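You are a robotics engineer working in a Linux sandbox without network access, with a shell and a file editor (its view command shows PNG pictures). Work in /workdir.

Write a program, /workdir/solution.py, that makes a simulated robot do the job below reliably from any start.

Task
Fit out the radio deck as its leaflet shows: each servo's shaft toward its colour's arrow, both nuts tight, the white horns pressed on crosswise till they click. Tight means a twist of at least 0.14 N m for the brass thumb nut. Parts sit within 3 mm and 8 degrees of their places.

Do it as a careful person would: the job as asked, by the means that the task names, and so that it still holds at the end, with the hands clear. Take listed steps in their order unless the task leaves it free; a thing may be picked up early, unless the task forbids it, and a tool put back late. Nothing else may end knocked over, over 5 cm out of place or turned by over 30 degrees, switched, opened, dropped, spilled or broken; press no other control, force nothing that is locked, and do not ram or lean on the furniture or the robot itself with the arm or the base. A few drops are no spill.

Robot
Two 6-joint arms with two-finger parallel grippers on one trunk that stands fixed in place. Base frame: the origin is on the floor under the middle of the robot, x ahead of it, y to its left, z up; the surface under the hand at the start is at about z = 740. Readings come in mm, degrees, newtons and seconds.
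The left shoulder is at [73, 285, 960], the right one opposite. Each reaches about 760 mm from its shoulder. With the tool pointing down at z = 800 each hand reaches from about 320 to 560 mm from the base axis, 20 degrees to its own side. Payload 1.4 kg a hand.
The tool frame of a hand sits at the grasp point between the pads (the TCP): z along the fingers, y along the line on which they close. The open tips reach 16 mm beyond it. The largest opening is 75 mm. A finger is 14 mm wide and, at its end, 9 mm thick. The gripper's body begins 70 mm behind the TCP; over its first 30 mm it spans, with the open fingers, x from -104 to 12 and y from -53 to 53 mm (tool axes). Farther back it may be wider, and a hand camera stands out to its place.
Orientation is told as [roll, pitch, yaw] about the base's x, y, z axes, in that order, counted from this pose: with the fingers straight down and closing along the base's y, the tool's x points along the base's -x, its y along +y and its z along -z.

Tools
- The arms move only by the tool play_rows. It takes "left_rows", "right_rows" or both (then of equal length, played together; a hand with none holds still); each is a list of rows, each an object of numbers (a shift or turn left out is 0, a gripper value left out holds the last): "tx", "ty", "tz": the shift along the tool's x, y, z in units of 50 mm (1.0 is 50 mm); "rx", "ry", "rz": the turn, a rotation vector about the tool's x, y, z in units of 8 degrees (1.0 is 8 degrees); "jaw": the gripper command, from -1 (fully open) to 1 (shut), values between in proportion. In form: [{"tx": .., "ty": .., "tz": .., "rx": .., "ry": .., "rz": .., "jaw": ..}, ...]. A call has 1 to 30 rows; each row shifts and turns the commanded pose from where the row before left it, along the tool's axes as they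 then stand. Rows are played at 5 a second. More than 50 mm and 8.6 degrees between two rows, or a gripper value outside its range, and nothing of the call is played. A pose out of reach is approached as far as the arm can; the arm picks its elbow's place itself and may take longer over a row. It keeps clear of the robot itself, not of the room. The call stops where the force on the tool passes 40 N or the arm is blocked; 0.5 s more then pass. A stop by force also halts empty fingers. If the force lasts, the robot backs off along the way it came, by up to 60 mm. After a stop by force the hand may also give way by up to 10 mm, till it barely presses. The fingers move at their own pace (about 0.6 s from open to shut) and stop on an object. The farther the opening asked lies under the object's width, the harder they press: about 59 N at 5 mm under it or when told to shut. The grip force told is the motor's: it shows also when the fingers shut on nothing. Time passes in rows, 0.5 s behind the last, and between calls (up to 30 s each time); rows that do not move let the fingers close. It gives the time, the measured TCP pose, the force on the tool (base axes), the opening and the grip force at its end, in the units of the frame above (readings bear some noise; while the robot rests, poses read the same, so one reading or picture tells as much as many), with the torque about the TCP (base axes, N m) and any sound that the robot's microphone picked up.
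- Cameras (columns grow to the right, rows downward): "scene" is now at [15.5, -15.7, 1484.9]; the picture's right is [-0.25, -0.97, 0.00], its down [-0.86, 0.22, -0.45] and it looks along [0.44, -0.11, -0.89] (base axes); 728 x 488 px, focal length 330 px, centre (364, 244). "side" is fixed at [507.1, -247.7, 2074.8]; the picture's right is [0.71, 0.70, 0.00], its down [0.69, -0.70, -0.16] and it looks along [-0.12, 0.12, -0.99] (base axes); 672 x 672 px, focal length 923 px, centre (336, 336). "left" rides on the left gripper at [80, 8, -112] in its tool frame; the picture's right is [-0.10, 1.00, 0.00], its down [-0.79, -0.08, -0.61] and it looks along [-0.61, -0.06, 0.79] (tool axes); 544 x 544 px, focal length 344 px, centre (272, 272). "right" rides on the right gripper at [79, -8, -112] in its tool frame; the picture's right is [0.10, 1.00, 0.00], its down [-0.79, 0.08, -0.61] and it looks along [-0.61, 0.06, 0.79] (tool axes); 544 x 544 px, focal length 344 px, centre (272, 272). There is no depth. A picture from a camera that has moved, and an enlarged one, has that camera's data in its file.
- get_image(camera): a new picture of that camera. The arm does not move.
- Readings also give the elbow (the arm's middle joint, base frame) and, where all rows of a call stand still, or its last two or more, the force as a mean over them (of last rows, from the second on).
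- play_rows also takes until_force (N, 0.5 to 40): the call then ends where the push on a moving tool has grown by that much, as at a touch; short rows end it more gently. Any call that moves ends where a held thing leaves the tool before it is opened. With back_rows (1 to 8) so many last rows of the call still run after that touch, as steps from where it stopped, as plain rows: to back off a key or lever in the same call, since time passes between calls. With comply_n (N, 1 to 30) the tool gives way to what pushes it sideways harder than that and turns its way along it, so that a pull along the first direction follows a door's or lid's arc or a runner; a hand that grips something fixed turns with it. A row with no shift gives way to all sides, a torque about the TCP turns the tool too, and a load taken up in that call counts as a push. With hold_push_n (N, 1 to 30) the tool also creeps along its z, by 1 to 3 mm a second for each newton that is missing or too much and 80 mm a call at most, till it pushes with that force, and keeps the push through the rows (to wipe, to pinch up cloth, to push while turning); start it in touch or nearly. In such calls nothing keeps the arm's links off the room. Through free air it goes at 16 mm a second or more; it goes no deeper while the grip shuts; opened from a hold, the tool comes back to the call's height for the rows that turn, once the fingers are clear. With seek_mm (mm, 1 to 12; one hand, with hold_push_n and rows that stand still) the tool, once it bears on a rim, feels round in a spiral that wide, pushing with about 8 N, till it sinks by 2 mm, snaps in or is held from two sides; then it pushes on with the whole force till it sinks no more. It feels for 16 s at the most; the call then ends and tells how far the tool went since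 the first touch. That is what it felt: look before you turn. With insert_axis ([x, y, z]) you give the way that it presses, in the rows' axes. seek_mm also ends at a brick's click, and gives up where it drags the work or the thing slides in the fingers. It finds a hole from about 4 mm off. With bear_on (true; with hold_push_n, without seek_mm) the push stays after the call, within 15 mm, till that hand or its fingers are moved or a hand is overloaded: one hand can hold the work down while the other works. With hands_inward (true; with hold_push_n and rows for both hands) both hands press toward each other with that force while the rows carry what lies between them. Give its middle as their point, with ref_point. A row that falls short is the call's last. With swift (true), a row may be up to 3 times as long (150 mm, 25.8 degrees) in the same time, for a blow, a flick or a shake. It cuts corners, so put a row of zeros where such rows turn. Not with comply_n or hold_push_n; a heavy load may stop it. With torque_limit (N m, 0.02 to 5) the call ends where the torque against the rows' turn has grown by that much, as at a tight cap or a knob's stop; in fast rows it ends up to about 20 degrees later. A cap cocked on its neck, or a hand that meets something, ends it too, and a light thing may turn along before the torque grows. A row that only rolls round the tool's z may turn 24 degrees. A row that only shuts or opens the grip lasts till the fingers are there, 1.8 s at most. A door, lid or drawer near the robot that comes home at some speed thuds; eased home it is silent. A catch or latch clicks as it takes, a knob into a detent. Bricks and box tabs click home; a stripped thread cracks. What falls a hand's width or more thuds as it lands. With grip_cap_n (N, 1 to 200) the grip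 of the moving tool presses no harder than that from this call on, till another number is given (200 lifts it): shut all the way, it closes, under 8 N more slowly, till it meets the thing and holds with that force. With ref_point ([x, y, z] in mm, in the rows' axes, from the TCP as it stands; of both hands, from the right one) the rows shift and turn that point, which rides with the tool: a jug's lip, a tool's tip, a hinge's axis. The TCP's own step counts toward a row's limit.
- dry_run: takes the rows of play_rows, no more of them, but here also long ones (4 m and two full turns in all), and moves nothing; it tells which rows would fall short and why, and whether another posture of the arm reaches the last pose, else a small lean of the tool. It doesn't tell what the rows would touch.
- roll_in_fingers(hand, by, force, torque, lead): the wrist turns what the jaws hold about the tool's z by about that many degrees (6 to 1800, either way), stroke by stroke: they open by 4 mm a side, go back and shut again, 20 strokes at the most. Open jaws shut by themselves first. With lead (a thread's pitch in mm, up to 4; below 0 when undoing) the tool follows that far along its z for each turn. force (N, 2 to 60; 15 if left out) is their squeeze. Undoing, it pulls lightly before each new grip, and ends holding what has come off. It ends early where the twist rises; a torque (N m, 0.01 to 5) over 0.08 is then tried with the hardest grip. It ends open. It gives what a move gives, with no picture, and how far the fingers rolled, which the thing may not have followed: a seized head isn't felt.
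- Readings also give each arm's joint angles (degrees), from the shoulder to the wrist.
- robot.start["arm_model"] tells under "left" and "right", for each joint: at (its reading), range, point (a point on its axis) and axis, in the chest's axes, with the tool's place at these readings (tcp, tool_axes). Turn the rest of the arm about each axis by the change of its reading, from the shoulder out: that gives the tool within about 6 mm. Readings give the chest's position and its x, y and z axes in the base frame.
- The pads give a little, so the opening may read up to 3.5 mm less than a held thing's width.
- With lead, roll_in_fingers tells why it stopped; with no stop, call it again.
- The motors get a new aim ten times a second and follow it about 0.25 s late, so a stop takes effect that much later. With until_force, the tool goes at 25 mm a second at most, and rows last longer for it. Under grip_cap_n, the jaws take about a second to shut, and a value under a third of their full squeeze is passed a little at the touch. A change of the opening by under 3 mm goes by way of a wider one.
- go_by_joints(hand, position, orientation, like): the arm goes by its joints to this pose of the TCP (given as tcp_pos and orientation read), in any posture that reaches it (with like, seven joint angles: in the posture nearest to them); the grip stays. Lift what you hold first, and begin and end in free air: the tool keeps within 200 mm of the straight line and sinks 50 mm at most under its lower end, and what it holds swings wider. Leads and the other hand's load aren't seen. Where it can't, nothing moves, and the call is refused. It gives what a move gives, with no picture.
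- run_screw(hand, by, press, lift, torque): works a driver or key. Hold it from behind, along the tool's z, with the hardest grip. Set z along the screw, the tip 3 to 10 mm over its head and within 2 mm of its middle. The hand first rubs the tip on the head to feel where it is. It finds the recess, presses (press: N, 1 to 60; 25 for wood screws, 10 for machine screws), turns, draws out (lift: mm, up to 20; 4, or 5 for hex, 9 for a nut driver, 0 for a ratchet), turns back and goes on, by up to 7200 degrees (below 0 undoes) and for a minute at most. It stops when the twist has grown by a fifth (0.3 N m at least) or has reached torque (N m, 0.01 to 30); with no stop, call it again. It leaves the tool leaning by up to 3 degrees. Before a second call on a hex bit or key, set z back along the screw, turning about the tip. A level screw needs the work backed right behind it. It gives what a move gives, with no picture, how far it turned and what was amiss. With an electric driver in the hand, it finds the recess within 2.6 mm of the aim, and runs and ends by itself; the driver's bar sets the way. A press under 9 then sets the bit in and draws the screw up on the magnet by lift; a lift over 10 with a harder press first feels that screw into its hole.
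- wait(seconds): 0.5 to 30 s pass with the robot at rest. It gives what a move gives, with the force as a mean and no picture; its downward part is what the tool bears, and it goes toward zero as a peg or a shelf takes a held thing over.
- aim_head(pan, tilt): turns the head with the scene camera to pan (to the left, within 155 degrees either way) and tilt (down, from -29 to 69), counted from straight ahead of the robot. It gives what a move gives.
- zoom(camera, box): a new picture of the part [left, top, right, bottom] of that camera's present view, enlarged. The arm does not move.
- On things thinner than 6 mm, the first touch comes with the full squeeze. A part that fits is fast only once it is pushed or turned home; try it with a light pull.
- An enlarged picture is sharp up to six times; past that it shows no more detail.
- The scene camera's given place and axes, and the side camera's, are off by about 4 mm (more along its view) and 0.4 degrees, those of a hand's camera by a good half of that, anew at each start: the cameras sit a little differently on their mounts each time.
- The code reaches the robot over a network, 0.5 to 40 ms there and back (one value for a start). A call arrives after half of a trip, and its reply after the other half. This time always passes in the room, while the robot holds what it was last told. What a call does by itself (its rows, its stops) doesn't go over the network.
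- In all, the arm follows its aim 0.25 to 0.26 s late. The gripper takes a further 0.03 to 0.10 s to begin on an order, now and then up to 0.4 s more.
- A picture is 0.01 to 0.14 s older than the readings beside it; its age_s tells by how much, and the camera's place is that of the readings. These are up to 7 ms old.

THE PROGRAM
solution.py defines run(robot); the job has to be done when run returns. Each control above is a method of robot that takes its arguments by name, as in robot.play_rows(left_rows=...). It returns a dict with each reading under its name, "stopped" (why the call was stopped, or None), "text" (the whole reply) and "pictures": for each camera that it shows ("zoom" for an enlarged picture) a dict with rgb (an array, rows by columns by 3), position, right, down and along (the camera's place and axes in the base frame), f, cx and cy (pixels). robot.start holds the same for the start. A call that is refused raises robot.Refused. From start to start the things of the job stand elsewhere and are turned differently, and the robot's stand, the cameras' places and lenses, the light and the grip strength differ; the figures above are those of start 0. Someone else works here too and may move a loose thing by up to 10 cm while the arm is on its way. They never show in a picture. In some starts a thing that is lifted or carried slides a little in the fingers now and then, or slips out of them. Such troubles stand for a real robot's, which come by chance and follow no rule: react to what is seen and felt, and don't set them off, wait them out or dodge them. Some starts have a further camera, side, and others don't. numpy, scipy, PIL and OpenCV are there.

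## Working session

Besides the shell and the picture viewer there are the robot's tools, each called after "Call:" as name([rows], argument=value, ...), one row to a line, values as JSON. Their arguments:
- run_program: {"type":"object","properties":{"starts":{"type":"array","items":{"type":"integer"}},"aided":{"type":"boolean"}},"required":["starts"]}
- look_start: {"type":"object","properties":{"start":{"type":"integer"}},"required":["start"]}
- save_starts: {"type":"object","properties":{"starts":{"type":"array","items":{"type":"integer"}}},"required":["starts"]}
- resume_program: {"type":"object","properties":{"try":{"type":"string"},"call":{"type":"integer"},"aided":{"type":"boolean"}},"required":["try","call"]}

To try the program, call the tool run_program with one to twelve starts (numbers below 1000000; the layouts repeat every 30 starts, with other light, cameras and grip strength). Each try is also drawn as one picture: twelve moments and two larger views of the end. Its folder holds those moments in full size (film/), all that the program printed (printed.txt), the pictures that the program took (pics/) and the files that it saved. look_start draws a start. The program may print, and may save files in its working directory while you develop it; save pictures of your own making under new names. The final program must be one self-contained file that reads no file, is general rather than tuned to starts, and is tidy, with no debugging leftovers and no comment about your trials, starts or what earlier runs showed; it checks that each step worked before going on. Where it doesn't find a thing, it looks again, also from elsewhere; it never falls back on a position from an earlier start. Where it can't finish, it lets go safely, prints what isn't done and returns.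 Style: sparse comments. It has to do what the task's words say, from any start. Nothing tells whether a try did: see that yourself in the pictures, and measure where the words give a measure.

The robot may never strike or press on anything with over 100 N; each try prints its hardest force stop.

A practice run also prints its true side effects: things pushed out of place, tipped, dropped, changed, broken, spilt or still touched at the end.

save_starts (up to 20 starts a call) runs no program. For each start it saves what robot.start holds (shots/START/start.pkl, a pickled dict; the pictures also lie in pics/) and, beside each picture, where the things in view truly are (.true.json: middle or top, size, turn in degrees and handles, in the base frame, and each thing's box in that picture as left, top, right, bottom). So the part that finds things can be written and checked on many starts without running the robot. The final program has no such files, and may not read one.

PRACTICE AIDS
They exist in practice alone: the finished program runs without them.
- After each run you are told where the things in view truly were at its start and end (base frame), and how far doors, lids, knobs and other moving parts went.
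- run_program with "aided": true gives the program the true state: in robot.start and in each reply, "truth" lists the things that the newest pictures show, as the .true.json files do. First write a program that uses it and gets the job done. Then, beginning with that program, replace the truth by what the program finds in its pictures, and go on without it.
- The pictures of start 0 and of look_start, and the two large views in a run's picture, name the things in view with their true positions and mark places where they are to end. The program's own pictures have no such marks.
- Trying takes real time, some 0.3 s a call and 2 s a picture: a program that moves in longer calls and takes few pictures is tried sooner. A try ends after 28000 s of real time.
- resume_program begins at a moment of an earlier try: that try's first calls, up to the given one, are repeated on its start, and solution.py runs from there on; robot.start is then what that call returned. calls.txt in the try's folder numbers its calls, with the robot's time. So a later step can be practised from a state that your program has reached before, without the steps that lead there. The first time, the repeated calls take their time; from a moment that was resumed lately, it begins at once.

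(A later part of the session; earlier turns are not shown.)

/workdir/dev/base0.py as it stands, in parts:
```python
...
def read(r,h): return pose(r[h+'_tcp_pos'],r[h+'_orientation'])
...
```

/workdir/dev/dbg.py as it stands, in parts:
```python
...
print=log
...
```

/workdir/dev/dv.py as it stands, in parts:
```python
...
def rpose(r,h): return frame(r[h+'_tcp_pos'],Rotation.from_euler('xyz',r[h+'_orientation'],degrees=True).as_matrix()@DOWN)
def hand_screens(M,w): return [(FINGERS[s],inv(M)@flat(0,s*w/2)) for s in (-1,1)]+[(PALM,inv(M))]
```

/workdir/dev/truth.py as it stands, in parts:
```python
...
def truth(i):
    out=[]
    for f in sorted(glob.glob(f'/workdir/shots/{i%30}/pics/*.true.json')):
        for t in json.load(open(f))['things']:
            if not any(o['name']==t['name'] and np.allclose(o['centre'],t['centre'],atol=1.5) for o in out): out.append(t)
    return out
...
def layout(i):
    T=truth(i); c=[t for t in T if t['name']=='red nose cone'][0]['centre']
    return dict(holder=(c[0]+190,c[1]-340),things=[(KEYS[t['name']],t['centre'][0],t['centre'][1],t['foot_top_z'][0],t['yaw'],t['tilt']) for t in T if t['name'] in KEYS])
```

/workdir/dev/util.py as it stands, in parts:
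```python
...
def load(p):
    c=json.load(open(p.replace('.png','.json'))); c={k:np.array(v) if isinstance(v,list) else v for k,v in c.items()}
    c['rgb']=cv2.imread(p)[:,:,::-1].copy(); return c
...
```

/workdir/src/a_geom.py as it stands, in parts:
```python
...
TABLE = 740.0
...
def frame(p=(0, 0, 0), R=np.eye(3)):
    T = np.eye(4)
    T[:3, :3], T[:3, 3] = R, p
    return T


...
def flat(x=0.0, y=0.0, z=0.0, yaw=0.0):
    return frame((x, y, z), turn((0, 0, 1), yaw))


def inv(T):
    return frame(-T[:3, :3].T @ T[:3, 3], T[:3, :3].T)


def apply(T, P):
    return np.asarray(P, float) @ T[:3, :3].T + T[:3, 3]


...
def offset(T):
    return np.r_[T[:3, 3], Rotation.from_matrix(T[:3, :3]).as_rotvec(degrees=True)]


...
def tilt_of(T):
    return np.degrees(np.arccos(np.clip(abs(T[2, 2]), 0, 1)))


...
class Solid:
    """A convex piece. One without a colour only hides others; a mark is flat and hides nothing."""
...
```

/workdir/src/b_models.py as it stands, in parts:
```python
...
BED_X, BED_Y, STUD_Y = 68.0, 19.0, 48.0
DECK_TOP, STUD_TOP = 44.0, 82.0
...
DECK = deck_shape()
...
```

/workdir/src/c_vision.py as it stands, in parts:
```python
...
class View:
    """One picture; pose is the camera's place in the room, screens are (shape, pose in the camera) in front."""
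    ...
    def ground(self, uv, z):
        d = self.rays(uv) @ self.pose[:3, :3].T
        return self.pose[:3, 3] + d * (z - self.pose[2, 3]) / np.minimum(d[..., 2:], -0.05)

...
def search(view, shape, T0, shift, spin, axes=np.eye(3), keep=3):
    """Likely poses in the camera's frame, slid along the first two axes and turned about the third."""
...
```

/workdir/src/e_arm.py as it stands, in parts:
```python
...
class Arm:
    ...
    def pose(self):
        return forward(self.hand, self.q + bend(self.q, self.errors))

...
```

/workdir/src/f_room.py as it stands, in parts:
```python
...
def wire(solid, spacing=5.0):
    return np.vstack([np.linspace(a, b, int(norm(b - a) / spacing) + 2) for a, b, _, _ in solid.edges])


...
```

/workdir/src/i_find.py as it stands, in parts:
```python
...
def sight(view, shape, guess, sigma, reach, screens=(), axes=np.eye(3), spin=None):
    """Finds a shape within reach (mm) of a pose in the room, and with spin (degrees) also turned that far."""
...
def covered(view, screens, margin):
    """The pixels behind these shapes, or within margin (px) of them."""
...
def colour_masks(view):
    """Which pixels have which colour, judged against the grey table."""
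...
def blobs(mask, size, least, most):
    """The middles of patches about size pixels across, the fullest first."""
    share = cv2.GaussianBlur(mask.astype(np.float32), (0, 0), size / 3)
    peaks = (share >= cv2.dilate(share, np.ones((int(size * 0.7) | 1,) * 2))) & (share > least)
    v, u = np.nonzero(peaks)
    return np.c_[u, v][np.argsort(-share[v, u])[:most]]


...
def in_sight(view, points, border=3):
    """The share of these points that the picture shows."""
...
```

```bash
cd /workdir; cat src/h_bench.py src/i_find.py src/j_hands.py
```

```text
# ---------------------------------------------------------------- planning and moving about

CRUISE = TABLE + 150
PARKED = {"right": np.array([5.0, -5, 98, 87, 0, 5]), "left": np.array([35.0, -5, 98, 87, 0, 0])}


def joint_path(hand, A, B):
    a, b = joints(hand, A), joints(hand, B)
    n = int(np.ceil(max(np.abs(b - a).max() / 7, 1)))
    while True:
        path = [forward(hand, q) for q in np.linspace(a, b, n + 1)]
        steps = np.array([offset(inv(P) @ Q) for P, Q in zip(path, path[1:])])
        if norm(steps[:, :3]).max() < 36 and norm(steps[:, 3:]).max() < 7.5:
            return path[1:]
        n += 1 + n // 5


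def above(T, z):
    return raised(T, max(0.0, z - T[2, 3]))


class Bench:
    """What is known of the workplace, and safe ways through it."""

    def __init__(self, robot):
        self.robot = robot
        self.arms = [Arm(robot, "right"), Arm(robot, "left")]
        self.room = self.deck = None
        self.parts = []

    def obstacles(self, *without):
        walls, things = STAND + [(SURFACE, flat(z=TABLE))], []
        if self.room is not None:
            walls += [(solid, self.room) for solid in WALLS]
            things += [(solid, self.room) for solid in FITTINGS]
        if self.deck is not None:
            things += [(solid, self.deck) for solid in DECK_BULK]
        carried = [arm.part for arm in self.arms]
        things += [(solid, part.pose) for part in self.parts if part not in (*without, *carried)
                   for solid in part.kind.bulk]
        return Obstacles(walls, things)

    @staticmethod
    def strain(hand, T, opening, obstacles):
        """How awkward it is to bring the hand down to T."""
        room = leeway(joints(hand, T))
        if room < 2 or leeway(joints(hand, above(T, CRUISE))) < 0:
            return np.inf
        fingers, rest = obstacles.gaps(hand, raised(T, 2), opening)
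        if fingers < 1.2 or rest < 4:
            return np.inf
        return max(0, 10 - room) / 3 + max(0, 3.5 - fingers) * 2 + max(0, 15 - rest) ** 2 / 10

    def route(self, arm, T, opening):
        start, obstacles = arm.pose, self.obstacles()
        inward = np.array([380.0, 0.35 * BASE[arm.hand][1], 0.0])
        best = -np.inf, None
        for z, pull_a, pull_b in itertools.product((CRUISE, CRUISE + 55), (0, 0.5), (0, 0.5)):
            A, B = above(start, z), above(T, z)
            A2, B2 = (shifted(P, (inward - P[:3, 3]) * (pull, pull, 0)) for P, pull in ((A, pull_a), (B, pull_b)))
            if min(leeway(joints(arm.hand, P)) for P in (A2, B2)) < -3:
                continue
            middle = between(A, A2) + joint_path(arm.hand, A2, B2) + between(B2, B)
            gap = min(min(obstacles.gaps(arm.hand, P, opening)) for P in middle)
            gap -= min(12, *(min(obstacles.gaps(arm.hand, P, opening)) for P in (A, B))) + 1e-3 * len(middle)
            if gap > best[0]:
                best = gap, between(start, A) + middle + between(B, T)
            if gap > -1:
                break
        if best[1] is None:
            raise Trouble("no way for the arm")
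        path = best[1]
        return [P for P, Q in zip(path, [start] + path) if norm(offset(inv(Q) @ P)) > 0.5] or [T]

    def travel(self, arm, T, opening=None):
        for other in self.arms:
            if other is not arm:
                self.park(other)
        arm.parked = False
        arm.follow(self.route(arm, T, max(arm.width, opening or 0)), opening)

    def park(self, arm):
        if not arm.parked:
            arm.follow(self.route(arm, forward(arm.hand, PARKED[arm.hand]), arm.width))
            arm.parked = True

    def ways_to_take(self, arm, part, grasps, limit):
        obstacles = self.obstacles(part, *self.riders(part))
        for grasp in grasps:
            if grasp.cost > limit():
                return
            T = part.pose @ grasp.entry
            cost, opening = min((self.strain(arm.hand, T, grasp.width + play, obstacles) + extra, grasp.width + play)
                                for play, extra in ((14, 0), (7, 1)))
            if cost < np.inf:
                yield cost + grasp.cost + (arm.hand == "left"), grasp, opening

    def riders(self, part):
        return [other for other in self.parts if other is not part and not other.fitted
                and other.pose[2, 3] > part.pose[2, 3] + 3
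                and min(solid.gap(apply(inv(part.pose) @ other.pose, (0, 0, 0))) for solid in part.kind.bulk) < 8]

    def plan_direct(self, part, goals, most_lean):
        """The cheapest (cost, arm, grasp, opening, goal) that takes the part straight to a goal."""
        best, obstacles, known = [np.inf], self.obstacles(part), {}
        grasps = [g for g in part.kind.grasps if not g.roll and not g.along and abs(g.lean) <= most_lean]
        for arm in self.arms:
            for cost, grasp, opening in self.ways_to_take(arm, part, grasps, lambda: best[0]):
                for goal in goals:
                    T = goal @ grasp.tool
                    key = arm.hand, *T[:3].round(1).ravel(), grasp.width
                    if key not in known:
                        twist = abs(joints(arm.hand, T)[5]) / 120
                        known[key] = self.strain(arm.hand, T, grasp.width + 5, obstacles) + twist
                    if cost + known[key] < best[0]:
                        best = [cost + known[key], arm, grasp, opening, goal]
        return best

    def plan_take(self, part):
        best = [np.inf]
        for arm in self.arms:
            for cost, grasp, opening in self.ways_to_take(arm, part, part.kind.grasps, lambda: best[0]):
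                if cost < best[0]:
                    best = [cost, arm, grasp, opening]
        return best

    def free_spots(self, part):
        """Places on the table with room around them, the roomy and handy ones first."""
        (x0, y0), (x1, y1) = WORK_AREA + np.outer((1, -1), (1, 1)) * (part.kind.radius + 20)
        grid = apply(self.room, [(x, y, 3) for x in np.arange(x0, x1, 15) for y in np.arange(y0, y1, 15)])
        points = self.obstacles(part).points
        room = np.array([norm(points[:, :2] - p[:2]).min() for p in grid]) - part.kind.radius
        on_deck = DECK_BULK[0].gap(apply(inv(self.deck), grid)) < 0
        worth = np.minimum(room, 45) - norm(grid[:, :2] - (420, -150)) / 15
        return [grid[i, :2] for i in np.argsort(-worth) if room[i] > 10 and not on_deck[i]]

    def plan_rest(self, arm, part, grasp, goals, most_lean):
        """Where to set the part down so that it can be taken straight to a goal."""
        obstacles, best = self.obstacles(part), [np.inf, None]
        onward = [(other, g) for other in self.arms for g in part.kind.grasps
                  if not g.roll and not g.along and abs(g.lean) <= most_lean and g.lean % 10 == 0]
        onward = [(cost, other, g) for other, g in onward if (cost := g.cost + (other.hand == "left") + min(
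            self.strain(other.hand, goal @ g.tool, g.width + 5, obstacles) for goal in goals[::max(1, len(goals) // 8)])) < np.inf]
        onward = sorted(onward, key=lambda way: way[0])[:6]
        for rank, spot in enumerate(self.free_spots(part)):
            if not onward or rank / 10 + onward[0][0] > best[0]:
                break
            for yaw in range(0, 360, 30):
                P = flat(*spot, TABLE, yaw)
                cost = rank / 10 + self.strain(arm.hand, P @ grasp.tool, grasp.width + 10, obstacles)
                if cost + onward[0][0] < best[0]:
                    cost += min(extra + self.strain(other.hand, P @ g.tool, g.width + 14, obstacles)
                                + max(0, 25 - leeway(joints(other.hand, P @ g.tool))) / 20 for extra, other, g in onward)
                    if cost < best[0]:
                        best = [cost, P]
        return best[1]


# ---------------------------------------------------------------- finding things

def sight(view, shape, guess, sigma, reach, screens=(), axes=np.eye(3), spin=None):
    """Finds a shape within reach (mm) of a pose in the room, and with spin (degrees) also turned that far."""
    T0 = inv(view.pose) @ guess
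    if spin is None:
        fits = [fit_edges(view, shape, T0, sigma, reach, screens, axes=axes)]
    else:
        fits = [fit_edges(view, shape, T, sigma, max(1.5, reach / 8), screens, axes=axes)
                for T in search(view, shape, T0, reach, spin, axes)]
    T, found, H = max(fits, key=lambda fit: fit[1])
    return view.pose @ T, found, H


def covered(view, screens, margin):
    """The pixels behind these shapes, or within margin (px) of them."""
    mask = np.zeros(view.rgb.shape[:2], np.uint8)
    for shape, T in screens:
        for solid in shape:
            P = apply(T, solid.points)
            if P[:, 2].max() > 20:
                P = apply(T, wire(solid, 20))
                cv2.fillConvexPoly(mask, cv2.convexHull(view.pixels(P[P[:, 2] > 15]).astype(np.int32)), 1)
    return cv2.dilate(mask, np.ones((2 * margin + 1,) * 2)) > 0


def colour_masks(view):
    """Which pixels have which colour, judged against the grey table."""
    L = np.log(view.smooth ** 2 / 255 + 8)
    light = L.mean(-1)
    plain = (np.ptp(L, axis=-1) <= np.median(np.ptp(L, axis=-1))) | (light == light.max())
    r, g, b = np.moveaxis(L - np.median(L[plain], axis=0), -1, 0)
    warm, sunny = r - g, g - b
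    above_usual = light - cv2.medianBlur((light * 40).astype(np.uint8), 61) / 40
    narrow = cv2.morphologyEx(light, cv2.MORPH_TOPHAT, np.ones((31, 31)))
    pale = np.hypot(warm, sunny) < 0.25
    return {"red": (warm > 0.5) & (np.abs(sunny) < 0.5 * warm), "green": (warm < -0.35) & (sunny > 0),
            "blue": (sunny < -0.35) & (warm < 0.1), "yellow": (sunny > 0.55) & (np.abs(warm) < 0.5 * sunny),
            "wood": (sunny > 0.13) & (warm > 0.1 * sunny) & (warm < 0.75 * sunny),
            "brown": (sunny > 0.2) & (warm > 0.5 * sunny), "black": pale & (above_usual < -0.5),
            "white": pale & (above_usual > 0.08) & (narrow > 0.11)}


def blobs(mask, size, least, most):
    """The middles of patches about size pixels across, the fullest first."""
    share = cv2.GaussianBlur(mask.astype(np.float32), (0, 0), size / 3)
    peaks = (share >= cv2.dilate(share, np.ones((int(size * 0.7) | 1,) * 2))) & (share > least)
    v, u = np.nonzero(peaks)
    return np.c_[u, v][np.argsort(-share[v, u])[:most]]


def facing(P, yaw, lean, distance):
    """A pose of the hand whose camera sees P, that far ahead of the fingers."""
    R = turn((0, 0, 1), yaw) @ turn((0, 1, 0), -lean) @ DOWN
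    return frame(P - R @ (50 - 0.27 * distance, 0, distance), R)


def around(T, points, margin):
    return np.vstack([apply(T, points) + (x, y, 0) for x in (-margin, margin) for y in (-margin, margin)])


def in_sight(view, points, border=3):
    """The share of these points that the picture shows."""
    P = apply(inv(view.pose), points)
    seen = view.inside(view.pixels(P), border) & (P[:, 2] > 0)
    for shape, T in view.screens:
        seen &= ~hidden(P, shape, T, 1.0)
    return seen.mean()


def find_large(view, shape, colour, z, size, guess, spin):
    """Looks for a large thing all over a picture from an arm that may be some degrees off."""
    mask = colour_masks(view)[colour] & ~covered(view, view.screens, 4)
    best = None, 0.0, None
    for uv in blobs(mask, size * view.f / (view.pose[2, 3] - z), 0.25, 4):
        P = frame((*view.ground(uv, z)[:2], TABLE), guess[:3, :3])
        T, found, H = sight(view, shape, P, (10, 10, 12, 3, 3, 5), 60, spin=spin)
        if found > best[1] and in_sight(view, apply(T, wire(shape[1]))) > 0.6:
            best = T, found, H
        if best[1] > 0.88:
            break
    return best if best[1] > 0.72 else None


# ---------------------------------------------------------------- taking and bringing

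class Hands(Bench):
    def screens(self, view, *without):
        """What may hide other things in this picture."""
        camera = inv(view.pose)
        return [(part.kind.shape, camera @ part.pose) for part in self.parts
                if part not in without and norm(part.pose[:3, 3] - view.pose[:3, 3]) < 330]

    def see_deck(self, arm, view, reach=6.0):
        bodies = [(part.kind.bulk[0], inv(part.pose) @ self.deck) for part in self.parts if part.fitted]
        shape = [solid for solid in DECK if not (solid.mark and any(body.gap(apply(T, solid.middle)) < 2 for body, T in bodies))]
        sigma = np.array([1, 1, 0.7, 0.25, 0.25, 0.3]) * reach
        D, found, H = sight(view, shape, self.deck, sigma, reach, self.screens(view))
        if found < 0.7:
            D, found, H = sight(view, shape, self.deck, sigma, 3 * reach, self.screens(view), spin=reach / 2)
        if found < 0.6:
            raise Trouble("the deck is not where it was")
        arm.sightings.append((arm.q, inv(view.pose) @ D, H))
        return D

    def learn(self, arm):
        """Looks at the deck from several sides, to learn how far the arm lies from its readings."""
        if len(arm.sightings) >= 3:
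            return
        middle, obstacles = apply(self.deck, (0, 0, DECK_TOP)), self.obstacles()
        bearing = np.degrees(np.arctan2(*(middle - BASE[arm.hand])[1::-1]))
        for twist, lean in ((0, 10), (55, 0), (20, 30), (-55, 0), (-20, -12)):
            views = [facing(middle, bearing + twist * share, lean + more, distance) for distance in (150, 220, 300)
                     for more in (0, 15, 30) for share in (1, 0.4)]
            T = next((T for T in views if T[2, 3] > CRUISE - 20 and self.strain(arm.hand, T, 75, obstacles) < 1), None)
            if T is None:
                continue
            self.travel(arm, T, 75)
            if not arm.sightings:
                arm.find_mount()
            self.see_deck(arm, arm.look(), 16 if len(arm.sightings) < 2 else 8)
            self.deck = calibrate(self.arms, self.deck)

    def see_part(self, arm, part, reach):
        """Gives how far the part lay from where it was thought to be."""
        kind = part.kind
        view = arm.look(around(part.pose, kind.corners, reach))
        pose, found, _ = sight(view, kind.shape, part.pose, (3, 3, 1.5, 0.5, 0.5, 5), reach, self.screens(view, part),
                               spin=min(reach, kind.period / 2))
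        if found < 0.6:
            raise Trouble(f"the {kind.name} is not where it was")
        moved, part.pose = norm(pose[:2, 3] - part.pose[:2, 3]), pose
        return moved

    def see_held(self, arm, view, first=False):
        """Between the pads a part can only slide and swing in their plane."""
        part, axes = arm.part, arm.held[:3, :3].T[:, [2, 0, 1]]
        loose, tight = (2, 2, 0.6, 1.2, 0.7, 2), (0.7, 0.7, 0.1, 0.3, 0.1, 1.0)
        pose, found, _ = sight(view, part.kind.shape, arm.pose @ arm.held, loose if first else tight, 3, axes=axes)
        if found < 0.75:
            other, better, _ = sight(view, part.kind.shape, arm.pose @ arm.held, loose, 10, axes=axes, spin=15)
            if better > found + 0.05:
                pose, found = other, better
        if found < 0.55:
            raise Trouble(f"the {part.kind.name} is not in the fingers as it was")
        arm.held, part.pose = inv(arm.pose) @ pose, pose

    def take(self, arm, part, grasp, opening):
        self.learn(arm)
        rise = part.kind.height + 8
        self.travel(arm, raised(part.pose @ grasp.entry, rise + 12), opening)
        self.see_part(arm, part, 14)
        arm.move(raised(part.pose @ grasp.entry, rise), mm=6)
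        if self.see_part(arm, part, 6) > 3:
            raise Trouble(f"the {part.kind.name} has moved")
        T = part.pose @ grasp.entry
        arm.nudge(raised(T, 6), 6)
        while arm.pose[2, 3] > T[2, 3] + 0.8 and arm.read[2, 3] - arm.aim[2, 3] < 4:
            arm.creep(T, min(2.5, arm.pose[2, 3] - T[2, 3]))
        print('  at', offset(inv(T) @ arm.pose))
        arm.grip(0)
        if not -4 < arm.width - grasp.width < 2:
            raise Trouble(f"the fingers did not close on the {part.kind.name}")
        arm.part, arm.held, arm.grasp = part, inv(grasp.tool), grasp
        arm.follow(between(arm.pose, raised(T, 25), 9))
        self.see_held(arm, arm.look(around(arm.pose @ arm.held, part.kind.corners, 4)), first=True)
        print('  held', arm.width, offset(grasp.tool @ arm.held))

    def let_go(self, arm, rise=40, play=6):
        part = arm.part
        part.pose = arm.pose @ arm.held
        arm.play([raised(arm.read, -1)])
        arm.grip(arm.grasp.width + play)
        arm.part = None
        arm.follow(between(arm.pose, raised(arm.pose, rise), 12))

    def align(self, arm, goal):
        """Brings the held part to a goal given in the deck's frame; gives the deck's pose as seen from there."""
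        for attempt in range(4):
            arm.part.pose = arm.pose @ arm.held
            view = arm.look(around(self.deck @ goal, [(0, 0, -5), (0, 0, 25)], 45))
            self.see_held(arm, view)
            D = self.see_deck(arm, view, 4.0)
            miss = offset(inv(D @ goal) @ arm.part.pose)
            print('  miss', miss)
            if norm(miss[:2]) < 1.6 and norm(miss[3:]) < 1.5 or attempt == 3:
                return D
            T = D @ goal @ inv(arm.held)
            arm.nudge(T)
            arm.settle(T, 0.8, 2)

    def enter(self, arm, T, rim, deep):
        """Lowers the tool toward T till it is that deep under the rim; gives False if it lands on the rim."""
        for _ in range(24):
            height, aside = arm.pose[2, 3] - T[2, 3], norm(arm.pose[:2, 3] - T[:2, 3])
            print('    enter', offset(inv(T @ arm.held) @ arm.pose @ arm.held), arm.force, arm.aim[:3, 3] - arm.read[:3, 3])
            if height < rim - deep:
                return True
            pushing = arm.read[2, 3] - arm.aim[2, 3] > 4.2
            wait = aside > 0.7 and rim + 0.8 < height < rim + 3.5
            arm.creep(T, 0.0 if wait else 1.2 if height < rim + 5 else 2.0, 5.0)
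            if pushing and not wait and arm.pose[2, 3] - T[2, 3] > height - 0.2 and arm.read[2, 3] - arm.aim[2, 3] > 4.8:
                break
        return False

    def insert(self, arm, goal, rim, deep):
        """Sets the held part into its place, trying a little to each side; gives the place as seen."""
        self.travel(arm, raised(self.deck @ goal @ inv(arm.held), rim + 6))
        for attempt in range(12):
            if attempt % 2 == 0:
                place = self.align(arm, raised(goal, rim + 4)) @ goal
            radius = 0.7 * np.sqrt(max(0, attempt - 1))
            T = shifted(place @ inv(arm.held), (radius * np.cos(2.4 * attempt), radius * np.sin(2.4 * attempt), 0))
            if self.enter(arm, T, rim, deep):
                return place
            arm.move(raised(T, rim + 5), mm=4)
        raise Trouble(f"the {arm.part.kind.name} does not go in")
```

```bash
cd /workdir; for f in dev/dv.py dev/dbg.py dev/known.py dev/truth.py dev/replay.py dev/e7.py dev/t20.py dev/t14.py dev/mk.sh dev/lg.sh; do echo "#### $f"; cut -c1-260 $f; done
```

```text
#### dev/dv.py
import sys,glob,pickle,json,os,time
sys.path.insert(0,'/workdir'); sys.path.insert(0,'/workdir/dev')
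exec(''.join(open(f).read() for f in sorted(glob.glob('/workdir/src/[a-y]_*.py'))))
from mont import mont
from util import load
np.set_printoptions(precision=2,suppress=True,linewidth=170)
def draw(view,items,im=None,scale=1):
    if im is None: im=cv2.resize(view.rgb[:,:,::-1].copy(),None,fx=scale,fy=scale,interpolation=cv2.INTER_CUBIC)
    for it in items:
        shape,T=it[:2]; col=it[2] if len(it)>2 else (255,0,255)
        P,n,t=outline(view,shape,T,[s for s in view.screens if s[0] is not shape],spacing=3)
        for u,v in (view.pixels(apply(T,P))+0.5)*scale: cv2.circle(im,(int(u),int(v)),0 if scale<2 else 1,col,-1)
    return im
def rpose(r,h): return frame(r[h+'_tcp_pos'],Rotation.from_euler('xyz',r[h+'_orientation'],degrees=True).as_matrix()@DOWN)
def hand_screens(M,w): return [(FINGERS[s],inv(M)@flat(0,s*w/2)) for s in (-1,1)]+[(PALM,inv(M))]
#### dev/dbg.py

# ======== debugging wrappers
import os,pickle,sys,time,traceback,builtins
np.set_printoptions(precision=1,suppress=True,linewidth=200)
os.makedirs('dbg',exist_ok=True); LOG=open('log.txt','w',buffering=1); CALLS=[0]
def log(*a): builtins.print(CALLS[0],*a,file=LOG)
def say(*a): builtins.print(*a); log(*a)
print=log
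DUMP=open('sights.pkl','wb')
SHAPES={'deck':DECK,'palm':PALM,'f-1':FINGERS[-1],'f1':FINGERS[1],**{k.name:k.shape for k in KINDS}}
def shape_name(s): return next((n for n,x in SHAPES.items() if x[0] is s[0]),'?')
def dbg_draw(view,shape,T,found,screens=()):
    if not hasattr(view,'im'): view.im=view.rgb[:,:,::-1].copy(); view.k=0
    P,n,t=outline(view,shape,T,view.screens+list(screens),spacing=5)
    for u,v in view.pixels(apply(T,P)): cv2.circle(view.im,(int(round(u)),int(round(v))),0,(255,0,255),-1)
    view.k+=1; cv2.putText(view.im,'%.2f'%found,(500,14*view.k),0,0.45,(0,0,255),1)
    cv2.imwrite('dbg/%03d.jpg'%getattr(view,'call',0),view.im,[1,92])
_sight=sight
def sight(view,shape,guess,sigma,reach,screens=(),*a,**k):
    T,found,H=_sight(view,shape,guess,sigma,reach,screens,*a,**k)
    pickle.dump((getattr(view,'call',0),view.pose,view.f,view.centre,[(shape_name(a),b) for a,b in view.screens],shape_name(shape),guess,sigma,reach,[(shape_name(a),b) for a,b in screens],a,k,T,found),DUMP); DUMP.flush()
    dbg_draw(view,shape,inv(view.pose)@T,found,screens); log('  sight',shape_name(shape),'%.2f'%found,offset(inv(guess)@T))
    return T,found,H
_look=Arm.look
def look(self,*a,**k):
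    v=_look(self,*a,**k); v.call=CALLS[0]; cv2.imwrite('dbg/%03d.jpg'%v.call,v.rgb[:,:,::-1],[1,92]); cv2.imwrite('dbg/r%03d.png'%v.call,v.rgb[:,:,::-1]); return v
Arm.look=look
SKIP=('time_s','left_','right_','chest','head pan','right joints','left joints')
class Spy:
    def __init__(s,robot): s.r=robot; s.start=robot.start; s.Refused=robot.Refused
    def __getattr__(s,name):
        def call(**k):
            CALLS[0]+=1; r=getattr(s.r,name)(**k)
            if name not in('zoom','get_image'):
                h='left' if 'left_rows' in k or k.get('hand')=='left' else 'right'
                extra=[l for l in r['text'].split('\n') if not l.startswith(SKIP)]
                opts={a:(len(b) if a.endswith('rows') and isinstance(b,list) else b) for a,b in k.items()}
                if extra or len(opts)>1 or VERBOSE: log('   ',name,opts,r.get(h+'_tcp_pos'),r.get(h+'_orientation'),'F',r.get(h+'_ft_force'),'T',r.get(h+'_wrist_torque'),'w',r.get(h+'_grip_width'),r.get(h+'_gripper_force'),*extra)
            return r
        return call
VERBOSE=False
def _known(B):
    k={'robot':B.robot}; k.update({'kind%d'%i:x for i,x in enumerate(KINDS)})
    k.update({'cls'+n:c for n,c in globals().items() if isinstance(c,type) and c.__module__==Arm.__module__}); return k
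def save(B,extra=None):
    ids={id(v):k for k,v in _known(B).items()}
    class P(pickle.Pickler):
        def persistent_id(s,o): return ids.get(id(o))
    P(open('state_%d.pkl'%CALLS[0],'wb')).dump((B,CALLS[0],extra)); log('=== saved')
def restore(robot,path):
    class F: pass
    f=F(); f.robot=Spy(robot); k=_known(f)
    class U(pickle.Unpickler):
        def persistent_load(s,i): return k[i]
    B,CALLS[0],extra=U(open(path,'rb')).load(); return B
#### dev/known.py
LAYOUTS=[{'holder': (540.0, -100.0), 'things': [('deck', 300.0, -43.0, 740.0, 91.0, 0), ('red', 420.0, -208.0, 740.0, -118.0, 0), ('yellow', 465.0, 100.0, 740.0, -3.0, 0), ('green', 437.0, -119.0, 740.0, 1.0, 0), ('battery', 293.0, -344.0, 740.0, 121.0, 0), ('
def seed(B,i):
    K={'red':SERVOS['red'],'green':SERVOS['green'],'yellow':SERVOS['yellow'],'battery':BATTERY,'receiver':RECEIVER,'strap':STRAP,'horn':HORN,'nut':NUT}
    L=LAYOUTS[i]; B.room=flat(*L['holder'],740)
    for n,x,y,z,yaw,t in L['things']:
        if n=='deck': B.deck=flat(x,y,z,yaw)
        else: B.parts.append(Part(K[n],flat(x,y,z,yaw)))
#### dev/truth.py
import json,glob,numpy as np
def truth(i):
    out=[]
    for f in sorted(glob.glob(f'/workdir/shots/{i%30}/pics/*.true.json')):
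        for t in json.load(open(f))['things']:
            if not any(o['name']==t['name'] and np.allclose(o['centre'],t['centre'],atol=1.5) for o in out): out.append(t)
    return out
if __name__=='__main__':
  for i in range(30):
    T=truth(i); h=[t for t in T if t['name']=='horn holder']
    ref=h[0]['centre'] if h else None
    n=sum(any(k in t['name'] for k in ('servo','receiver','battery','strap','thumb nut')) for t in T)
    print(i,ref and ref[:2],h and h[0]['yaw'],n,[(t['name'][:12],[int(a-b) for a,b in zip(t['centre'],(ref or [0,0])[:2]+[740])],t['yaw'],t['tilt'],t['size']) for t in T if 'leaflet' in t['name']],[(t['name'][:10],[int(a-b) for a,b in zip(t['centre'],(ref or [
KEYS={'red servo':'red','green servo':'green','yellow servo':'yellow','blue radio battery':'battery','grey receiver':'receiver','black clamp strap':'strap','white servo horn':'horn','brass thumb nut':'nut','plywood deck':'deck'}
def layout(i):
    T=truth(i); c=[t for t in T if t['name']=='red nose cone'][0]['centre']
    return dict(holder=(c[0]+190,c[1]-340),things=[(KEYS[t['name']],t['centre'][0],t['centre'][1],t['foot_top_z'][0],t['yaw'],t['tilt']) for t in T if t['name'] in KEYS])
#### dev/replay.py
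from dv import *
SHAPES={'deck':DECK,'palm':PALM,'f-1':FINGERS[-1],'f1':FINGERS[1],**{k.name:k.shape for k in KINDS}}
def sights(run):
    f=open(f'/workdir/runs/{run}/sights.pkl','rb')
    while True:
        try: call,pose,fl,c,scr,name,guess,sigma,reach,scr2,a,k,T,found=pickle.load(f)
        except EOFError: return
        rgb=cv2.imread(f'/workdir/runs/{run}/dbg/r{call:03d}.png')[:,:,::-1]
        v=View(dict(rgb=rgb,f=fl,cx=c[0]+.5,cy=c[1]+.5,right=pose[:3,0],down=pose[:3,1],along=pose[:3,2],position=pose[:3,3]),pose,[(SHAPES[n],P) for n,P in scr])
        yield dict(call=call,view=v,name=name,shape=SHAPES.get(name),guess=guess,sigma=sigma,reach=reach,screens=[(SHAPES[n],P) for n,P in scr2],a=a,k=k,T=T,found=found)
#### dev/e7.py
def fetch(B,kind,g,ml=25):
    goals=[B.deck@g@flat(yaw=a) for a in range(0,360,kind.period)]
    for attempt in range(3):
        d,part=min([(B.plan_direct(p,goals,ml),p) for p in B.parts if p.kind is kind and not p.fitted],key=lambda a:a[0][0])
        cost,arm,grasp,opening,goal=d; log('====',kind.name,cost,grasp.width,grasp.lean); g=inv(B.deck)@goal
        try: B.take(arm,part,grasp,opening); return arm,part,g
        except Trouble as e:
            log('TROUBLE',e); arm.part=None; arm.follow(between(arm.pose,raised(arm.pose,60)),70)
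            v=arm.look(); part.pose=sight(v,kind.shape,part.pose,(3,3,1,.5,.5,5),70,spin=30)[0]
def run(robot):
    global VERBOSE
    B=Hands(Spy(robot)); seed(B,9)
    J=[(RECEIVER,flat(BED_X,BED_Y,DECK_TOP),6),(BATTERY,flat(BED_X,-BED_Y,DECK_TOP),6),(STRAP,flat(BED_X,0,DECK_TOP+24),14)]
    rel=lambda: offset(inv(P)@arm.pose@arm.held)
    for kind,g,depth in J:
        arm,part,g=fetch(B,kind,g); P=B.insert(arm,g,depth,3.5)
        arm.play(between(arm.aim,raised(arm.read,-3-rel()[2]),3)); log('rel',rel(),arm.force)
        B.let_go(arm); part.fitted=True
    for side,cap in ((1,20),(-1,200)):
        arm,part,g=fetch(B,NUT,flat(BED_X,side*STUD_Y,DECK_TOP+30),0); P=B.insert(arm,g,8,2.0)
        z=4
        def at(a,z): return P@flat(z=z,yaw=a)@inv(arm.held)
        A=[a for a in range(-170,180,5) if leeway(joints(arm.hand,at(a,z)))>8]; log(A[0],A[-1]); a1=0
        for i in range(14):
            ok=arm.play([arm.command(at(a,z)) for a in np.linspace(a1,A[0],int(abs(A[0]-a1)/7.5)+2)[1:]],torque_limit=0.2); log('rel',rel())
            if not ok: break
            arm.grip(36); a1=A[-1]; z=max(z-0.55,0)+(i==0)
            if i==0: arm.held=inv(Grasp(0,21.6,3.5,10).tool)@flat(yaw=0) if 0 else arm.held
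            arm.play([arm.command(at(a,z+1)) for a in np.linspace(A[0],a1,30)[1:]]); arm.settle(at(a1,z+1),1,2)
            v=arm.look(around(P,NUT.corners,6)); N,f,_=sight(v,NUT.shape,P@flat(z=z+1),(1,1,3,1,1,1),3); log('nut',f,offset(inv(P)@N),'rel',rel())
            arm.grip(0,grip_cap_n=cap)
        VERBOSE=True
        r=B.robot.wait(seconds=1)
        for k in range(24):
            arm.play([arm.aim@flat(yaw=1.5)]); log('LAG',offset(inv(arm.read)@arm.aim)[5])
        arm.grip(36,grip_cap_n=200); arm.look(around(P,NUT.corners,6))
        VERBOSE=False
        arm.aim=arm.read; arm.adrift=True; B.let_go(arm,play=14); part.fitted=True
#### dev/t20.py
from dv import *
from truth import layout
for i in range(30):
    S=pickle.load(open(f'/workdir/shots/{i}/start.pkl','rb')); v=View(S['pictures']['right'])
    v.screens=hand_screens(inv(rpose(S,'right'))@v.told,75); L=layout(i); d=[t for t in L['things'] if t[0]=='deck'][0]; D=flat(*d[1:5])
    t=time.time(); r=find_large(v,DECK,'wood',TABLE+DECK_TOP,150,frame(),180); t=time.time()-t
    s='%d vis %.2f t %.1f '%(i,in_sight(v,apply(D,wire(DECK[1]))),t)
    if r:
        s+='%.2f %s'%(r[1],offset(inv(D)@r[0]).round(0)); v.pose=D@inv(r[0])@v.pose
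        Hh=flat(*L['holder'],740); h=find_large(v,HOLDER,'brown',TABLE+12,50,frame(),6)
        s+=' holder vis %.2f '%in_sight(v,apply(Hh,wire(HOLDER[1])))+('%.2f %s'%(h[1],offset(inv(Hh)@h[0]).round(0)) if h else '')
    print(s)
#### dev/t14.py
from dv import *
from truth import layout
K={'red':SERVOS['red'],'green':SERVOS['green'],'yellow':SERVOS['yellow'],'battery':BATTERY,'receiver':RECEIVER,'strap':STRAP,'horn':HORN,'nut':NUT}
class Rb: pass
def bench(i):
    r=Rb(); r.start=pickle.load(open(f'/workdir/shots/{i}/start.pkl','rb')); B=Bench(r); L=layout(i); B.room=flat(*L['holder'],740)
    for n,x,y,z,yaw,t in L['things']:
        if n=='deck': B.deck=flat(x,y,z,yaw)
        else: B.parts.append(Part(K[n],flat(x,y,z,yaw)))
    return B
def jobs(B):
    J=[(SERVOS[c],flat(x,0,DECK_TOP-24.5,0 if s>0 else 180)) for c,(x,s) in SLOTS.items()]
    J+=[(RECEIVER,flat(BED_X,BED_Y,DECK_TOP)),(BATTERY,flat(BED_X,-BED_Y,DECK_TOP)),(STRAP,flat(BED_X,0,DECK_TOP+24))]
    J+=[(NUT,flat(BED_X,y,DECK_TOP+30)) for y in (-48,48)]+[(HORN,flat(x,10*s,DECK_TOP-24.5+39.3)) for x,s in SLOTS.values()]
    return J
if __name__=='__main__':
  for i in map(int,sys.argv[1:]):
    B=bench(i); out=[]; t0=time.time()
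    for kind,g in jobs(B):
        goals=[B.deck@g@flat(yaw=a) for a in range(0,360,kind.period)]; ml=0 if kind is NUT else 25
        c=[(B.plan_direct(p,goals,ml),p) for p in B.parts if p.kind is kind and not p.fitted]
        if not c: continue
        d,p=min(c,key=lambda a:a[0][0])
        if d[0]<6: out.append('%s %.1f%s'%(kind.name[:3],d[0],'L'*(d[1].hand=='left')))
        else:
            t=B.plan_take(p); P=B.plan_rest(t[1],p,t[2],goals,ml) if t[0]<np.inf else None
            if P is not None: p.pose=P
            out.append('%s [%.0f: %.0f%s>%.1f]'%(kind.name[:3],d[0],t[0],'L'*(t[0]<99 and t[1].hand=='left'),B.plan_direct(p,goals,ml)[0]))
        p.pose=goals[0]; p.fitted=True
    print(i,'%.0fs'%(time.time()-t0),', '.join(out),flush=True)
#### dev/mk.sh
#!/bin/bash
cd /workdir; cat src/[a-y]_*.py "$@" > solution.py; python -m py_compile solution.py && rm -rf __pycache__
#### dev/lg.sh
#!/bin/bash
sed "s/play_rows //; s/'right_rows'/R/; s/'left_rows'/L/; s/the force on the tool changed by as much as was asked; the commanded pose now lies on the row's line, as far along as the tool got/FORCE/" /workdir/runs/$1/log.txt | cut -c1-${2:-420}
```

```bash
cd /workdir; ls shots/0/pics; python mont.py /tmp/m.jpg 4 400 $(for i in 0 1 13 17 19 25 26 29 8 24 21 11; do ls shots/$i/pics/*right.png; done); cat mont.py; nproc
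```

```text
000_left.json
000_left.png
000_left.true.json
000_right.json
000_right.png
000_right.true.json
000_scene.json
000_scene.png
000_scene.true.json
000_side.json
000_side.png
000_side.true.json
import sys,cv2,numpy as np
def mont(files,cols,w,out,labels=None):
    ims=[]
    for i,f in enumerate(files):
        im=cv2.imread(f) if isinstance(f,str) else f
        h=int(im.shape[0]*w/im.shape[1]); im=cv2.resize(im,(w,h),interpolation=cv2.INTER_AREA if w<im.shape[1] else cv2.INTER_CUBIC)
        lab=labels[i] if labels else (f[-28:] if isinstance(f,str) else str(i))
        cv2.putText(im,lab,(3,14),0,0.45,(0,0,0),3);cv2.putText(im,lab,(3,14),0,0.45,(0,255,255),1)
        ims.append(im)
    H=max(i.shape[0] for i in ims)
    rows=(len(ims)+cols-1)//cols
    M=np.zeros((rows*H,cols*w,3),np.uint8)
    for k,im in enumerate(ims):
        r,c=divmod(k,cols); M[r*H:r*H+im.shape[0],c*w:(c+1)*w]=im
    cv2.imwrite(out,M)
if __name__=='__main__':
    mont(sys.argv[4:],int(sys.argv[2]),int(sys.argv[3]),sys.argv[1])
2
```

View /tmp/m.jpg

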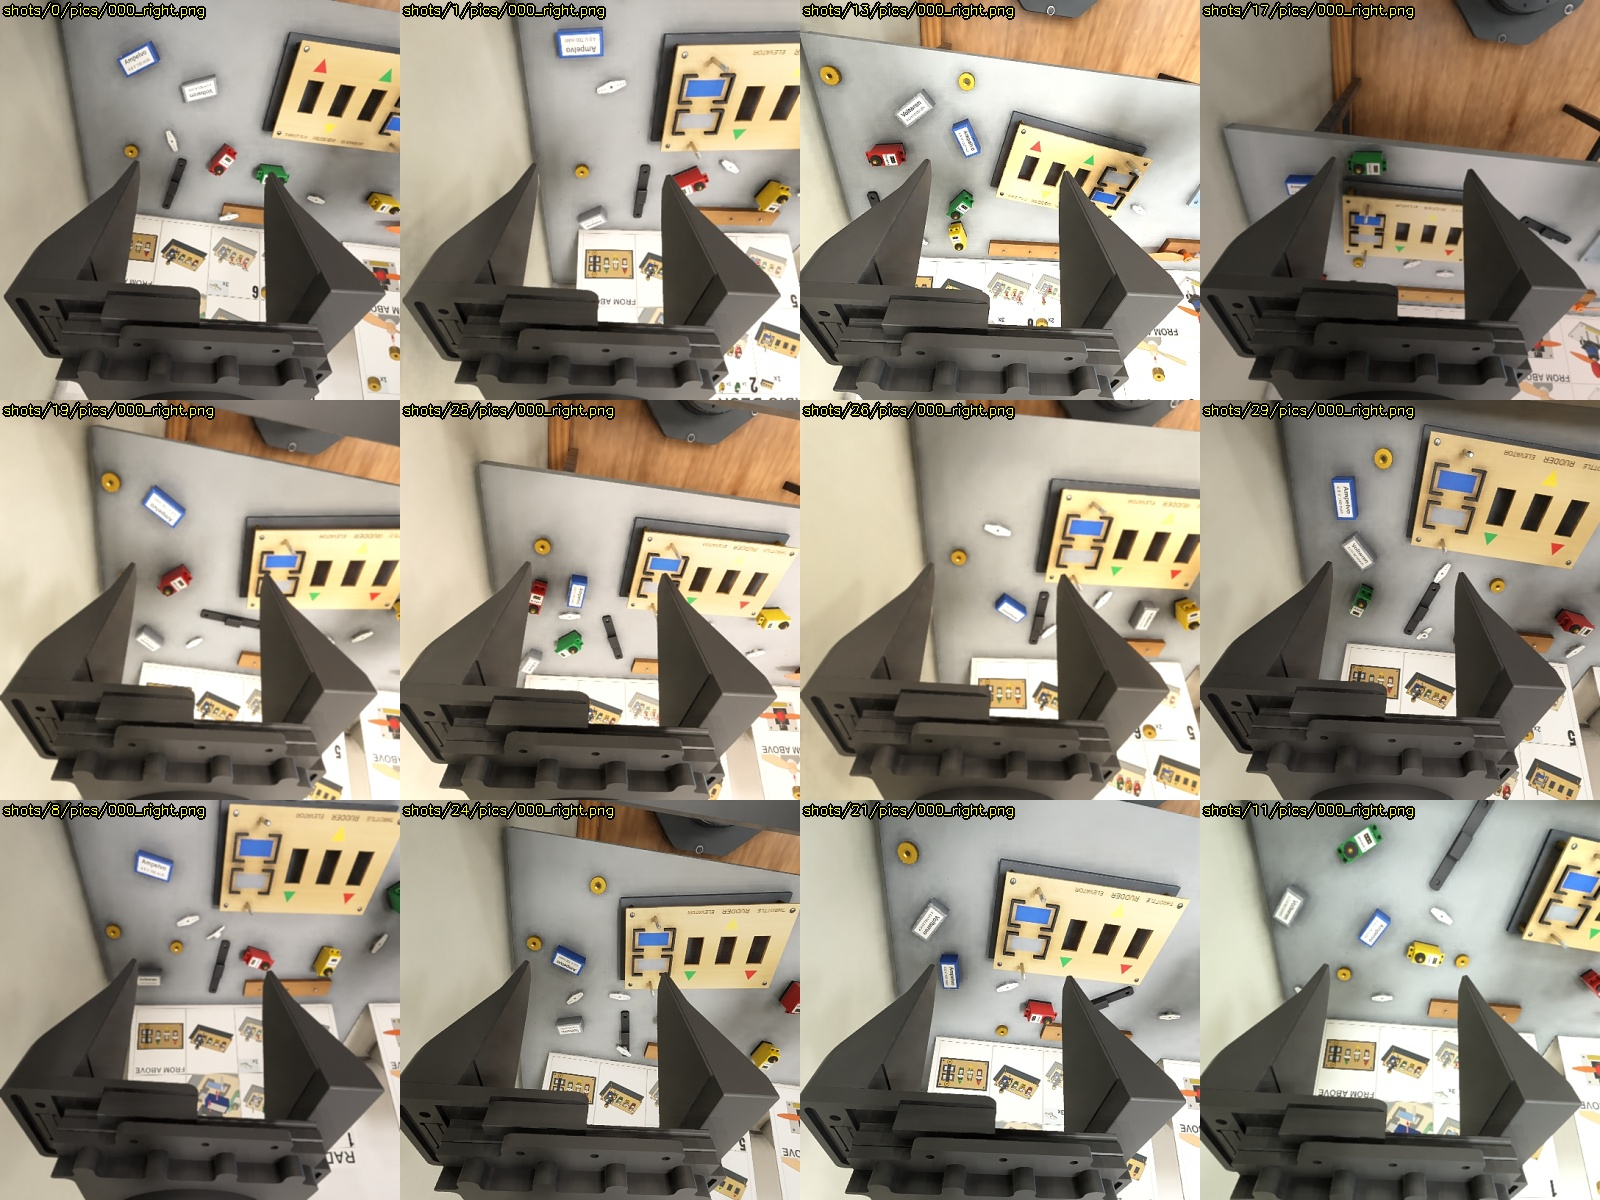

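```bash
cd /workdir; python - <<'E'
s=open('src/i_find.py').read()
s=s[:s.index('def find_large')]
s+='''def scale_at(view, z):
    """Pixels per mm at that height, in the upper half of the picture."""
    return view.f / (view.pose[2, 3] - z) * 0.9


PATCH = flat(BED_X, -BED_Y, DECK_TOP)
DECK_FACE = [Solid(apply(inv(PATCH), solid.points), solid.colour, solid.mark) for solid in DECK[1:10]]


def find_deck(view):
    """Starts from the blue patch, and allows for an arm that is still some degrees off."""
    mask = colour_masks(view)["blue"] & ~covered(view, view.screens, 2)
    for uv in blobs(mask, 22 * scale_at(view, TABLE + DECK_TOP), 0.4, 4):
        for T in search(view, DECK_FACE, inv(view.pose) @ frame(view.ground(uv, TABLE + DECK_TOP)), 10, 180, keep=2):
            D, found, H = sight(view, DECK, view.pose @ T @ inv(PATCH), (10, 10, 12, 3, 3, 5), 12)
            if found > 0.8 and in_sight(view, apply(D, wire(DECK[1]))) > 0.5 and tilt_of(D) < 12:
                return D, H
    return None, None
'''
open('src/i_find.py','w').write(s)
E
cat > dev/t20.py <<'E'
from dv import *
from truth import layout
for i in range(30):
  S=pickle.load(open(f'/workdir/shots/{i}/start.pkl','rb')); s='%d'%i
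  for h in ('right','left'):
    v=View(S['pictures'][h])
    v.screens=hand_screens(inv(rpose(S,h))@v.told,75); L=layout(i); d=[t for t in L['things'] if t[0]=='deck'][0]; D=flat(*d[1:5])
    t=time.time(); r=find_deck(v); t=time.time()-t
    s+=' | vis %.2f %d t %.1f '%(in_sight(v,apply(D,wire(DECK[1]))),in_sight(v,(D@PATCH)[None,:3,3]),t)
    if r[0] is not None: s+='%s'%(offset(inv(D)@r[0]).round(0).astype(int))
  print(s,int(d[4]))
E
cd dev; python t20.py
```

```text
0 | vis 0.66 0 t 0.9 [10 -9  4  0 -1 -2] | vis 1.00 1 t 1.8 [-8 -9  5 -2  0  0] 91
1 | vis 0.68 1 t 1.0 [ -4 -29  -2  -5   0   3] | vis 0.82 1 t 1.6 [13  2 10  1 -3  2] -86
2 | vis 0.95 1 t 1.2 [-11  -4   0   0   2   3] | vis 0.74 1 t 1.5 [10  5  8  2 -1  0] -90
3 | vis 0.92 1 t 1.0 [ 5 -6 -2 -1 -1  1] | vis 0.64 0 t 1.0  -90
4 | vis 0.86 1 t 0.8 [ 8  6  2  1 -2  2] | vis 0.69 0 t 1.5  88
5 | vis 0.85 1 t 0.9 [10  2 -2  0 -2 -2] | vis 0.45 1 t 1.8  -97
6 | vis 0.86 1 t 1.0 [10 -4 -9 -1 -1  0] | vis 0.52 1 t 1.6  -90
7 | vis 0.96 1 t 0.9 [ -8 -10   3  -1   2   2] | vis 0.86 1 t 1.1 [ 8 -4  1 -1 -2 -1] -90
8 | vis 0.95 1 t 1.0 [ 14 -33  -3  -4  -2   5] | vis 0.65 0 t 1.7 [ 5 12  2  2 -1  2] -92
9 | vis 0.40 0 t 0.8  | vis 0.83 1 t 0.8 [10 -5 -7  1 -1  2] 80
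10 | vis 0.92 1 t 0.7 [-8  9  8  2  2 -1] | vis 0.96 1 t 1.6 [  1 -11   0  -3  -1  -1] -99
11 | vis 0.38 1 t 1.9  | vis 1.00 1 t 0.9 [-10  -2   4  -2   1   0] -93
12 | vis 1.00 1 t 0.8 [-14  -6   4  -2   4  -2] | vis 0.74 0 t 1.3  -81
13 | vis 0.87 1 t 0.9 [-11 -14  -1  -2   2  -1] | vis 0.76 1 t 2.2 [-4  6  1  1  2  1] 81
14 | vis 0.35 0 t 1.2  | vis 0.88 1 t 2.7 [15  1 -2  2 -1  1] 98
15 | vis 0.39 1 t 0.9  | vis 0.69 0 t 0.9  -98
16 | vis 0.96 1 t 0.8 [ 6 16 -2  3 -1  1] | vis 0.93 1 t 0.6 [ 8  1  7  0 -2  3] -83
17 | vis 0.71 1 t 0.9  | vis 0.42 1 t 0.8  -90
18 | vis 0.93 1 t 0.8 [-5 -2  3 -1  1  0] | vis 0.00 0 t 1.0  -93
19 | vis 0.69 1 t 1.7  | vis 0.87 1 t 1.4 [-8  6  2  0  0  1] -80
20 | vis 0.80 1 t 1.1 [ 1 -5  1 -2  0 -2] | vis 0.66 0 t 0.8  -90
21 | vis 0.98 1 t 0.9 [ 4  1  0 -2  0 -3] | vis 0.57 0 t 0.9  -89
22 | vis 0.87 1 t 0.9 [ -4 -12  -1   0  -1  -4] | vis 0.83 1 t 2.9 [ 13  11 -10   5   0   1] 96
23 | vis 0.40 1 t 0.8  | vis 0.50 0 t 0.7  -93
24 | vis 0.97 1 t 1.0 [-14  16  13   3   4  -1] | vis 0.79 1 t 1.8 [ -3 -15   4   0   0  -4] -80
25 | vis 0.76 1 t 1.9  | vis 0.00 0 t 1.2  -89
26 | vis 0.70 1 t 1.1 [10  9 -3  3 -1  2] | vis 0.77 1 t 1.1 [-3 -2  3 -2 -1  1] -90
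27 | vis 0.92 1 t 1.0 [ 9 11  4  2  0 -1] | vis 0.80 1 t 1.6 [26  4 14  1 -4  1] -81
28 | vis 0.87 1 t 1.2 [-7 -1  4  1  2  0] | vis 0.00 0 t 0.9  -100
29 | vis 0.88 1 t 1.0 [-13  11   5   3   3   1] | vis 0.82 1 t 0.9 [23 -2 11  0 -4  0] -93
```

```bash
cd /workdir/dev; python - <<'E'
from truth import *
for i in range(30):
    L=layout(i)
    odd=[t for t in L['things'] if abs(t[3]-740)>0.6 or t[5]>1]
    n=len(L['things'])
    if odd or n!=12: print(i,n,L['holder'],odd,[t for t in L['things'] if t[0]=='strap'] if odd else '')
import json
print([t for t in truth(29) if 'horn' in t['name']])
E
```

```text
0 12 (540.0, -100.0) [('horn', 542.0, -172.0, 752.0, 113.0, 0)] [('strap', 495.0, -284.0, 740.0, -102.0, 0)]
4 12 (590.0, -100.0) [('horn', 556.0, -268.0, 754.0, 125.0, 0)] [('strap', 555.0, -264.0, 740.0, -68.0, 0)]
6 12 (640.0, -100.0) [('horn', 524.0, -242.0, 746.0, 90.0, 0)] [('strap', 574.0, -236.0, 740.0, -82.0, 0)]
8 12 (540.0, -100.0) [('horn', 423.0, -247.0, 737.0, 132.0, 90)] [('strap', 495.0, -239.0, 740.0, -100.0, 0)]
9 12 (490.0, -150.0) [('horn', 497.0, -234.0, 752.0, 11.0, 0)] [('strap', 445.0, -310.0, 740.0, -87.0, 0)]
23 11 (490.0, -200.0) [] 
24 12 (540.0, -100.0) [('horn', 545.0, -229.0, 746.0, 58.0, 0)] [('strap', 511.0, -233.0, 740.0, -78.0, 0)]
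29 12 (490.0, -100.0) [('horn', 496.0, -240.0, 740.0, -37.0, 180)] [('strap', 445.0, -253.0, 740.0, -108.0, 0)]
[{'name': 'white servo horn', 'centre': [500.0, 36.0, 745.0], 'size': [36.0, 12.0, 10.0], 'yaw': -28.0, 'tilt': 0, 'foot_top_z': [740.0, 749.0], 'box': [327, 288, 344, 309]}, {'name': 'white servo horn', 'centre': [496.0, -240.0, 745.0], 'size': [36.0, 12.0, 10.0], 'yaw': -37.0, 'tilt': 180, 'foot_top_z': [740.0, 749.0]}, {'name': 'white servo horn', 'centre': [368.0, -231.0, 745.0], 'size': [36.0, 12.0, 10.0], 'yaw': -26.0, 'tilt': 0, 'foot_top_z': [740.0, 749.0], 'box': [85, 220, 100, 249]}, {'name': 'horn holder', 'centre': [490.0, -100.0, 748.0], 'size': [170.0, 36.0, 17.0], 'yaw': -90.0, 'tilt': 0, 'foot_top_z': [740.0, 757.0], 'box': [191, 283, 297, 320]}]
```

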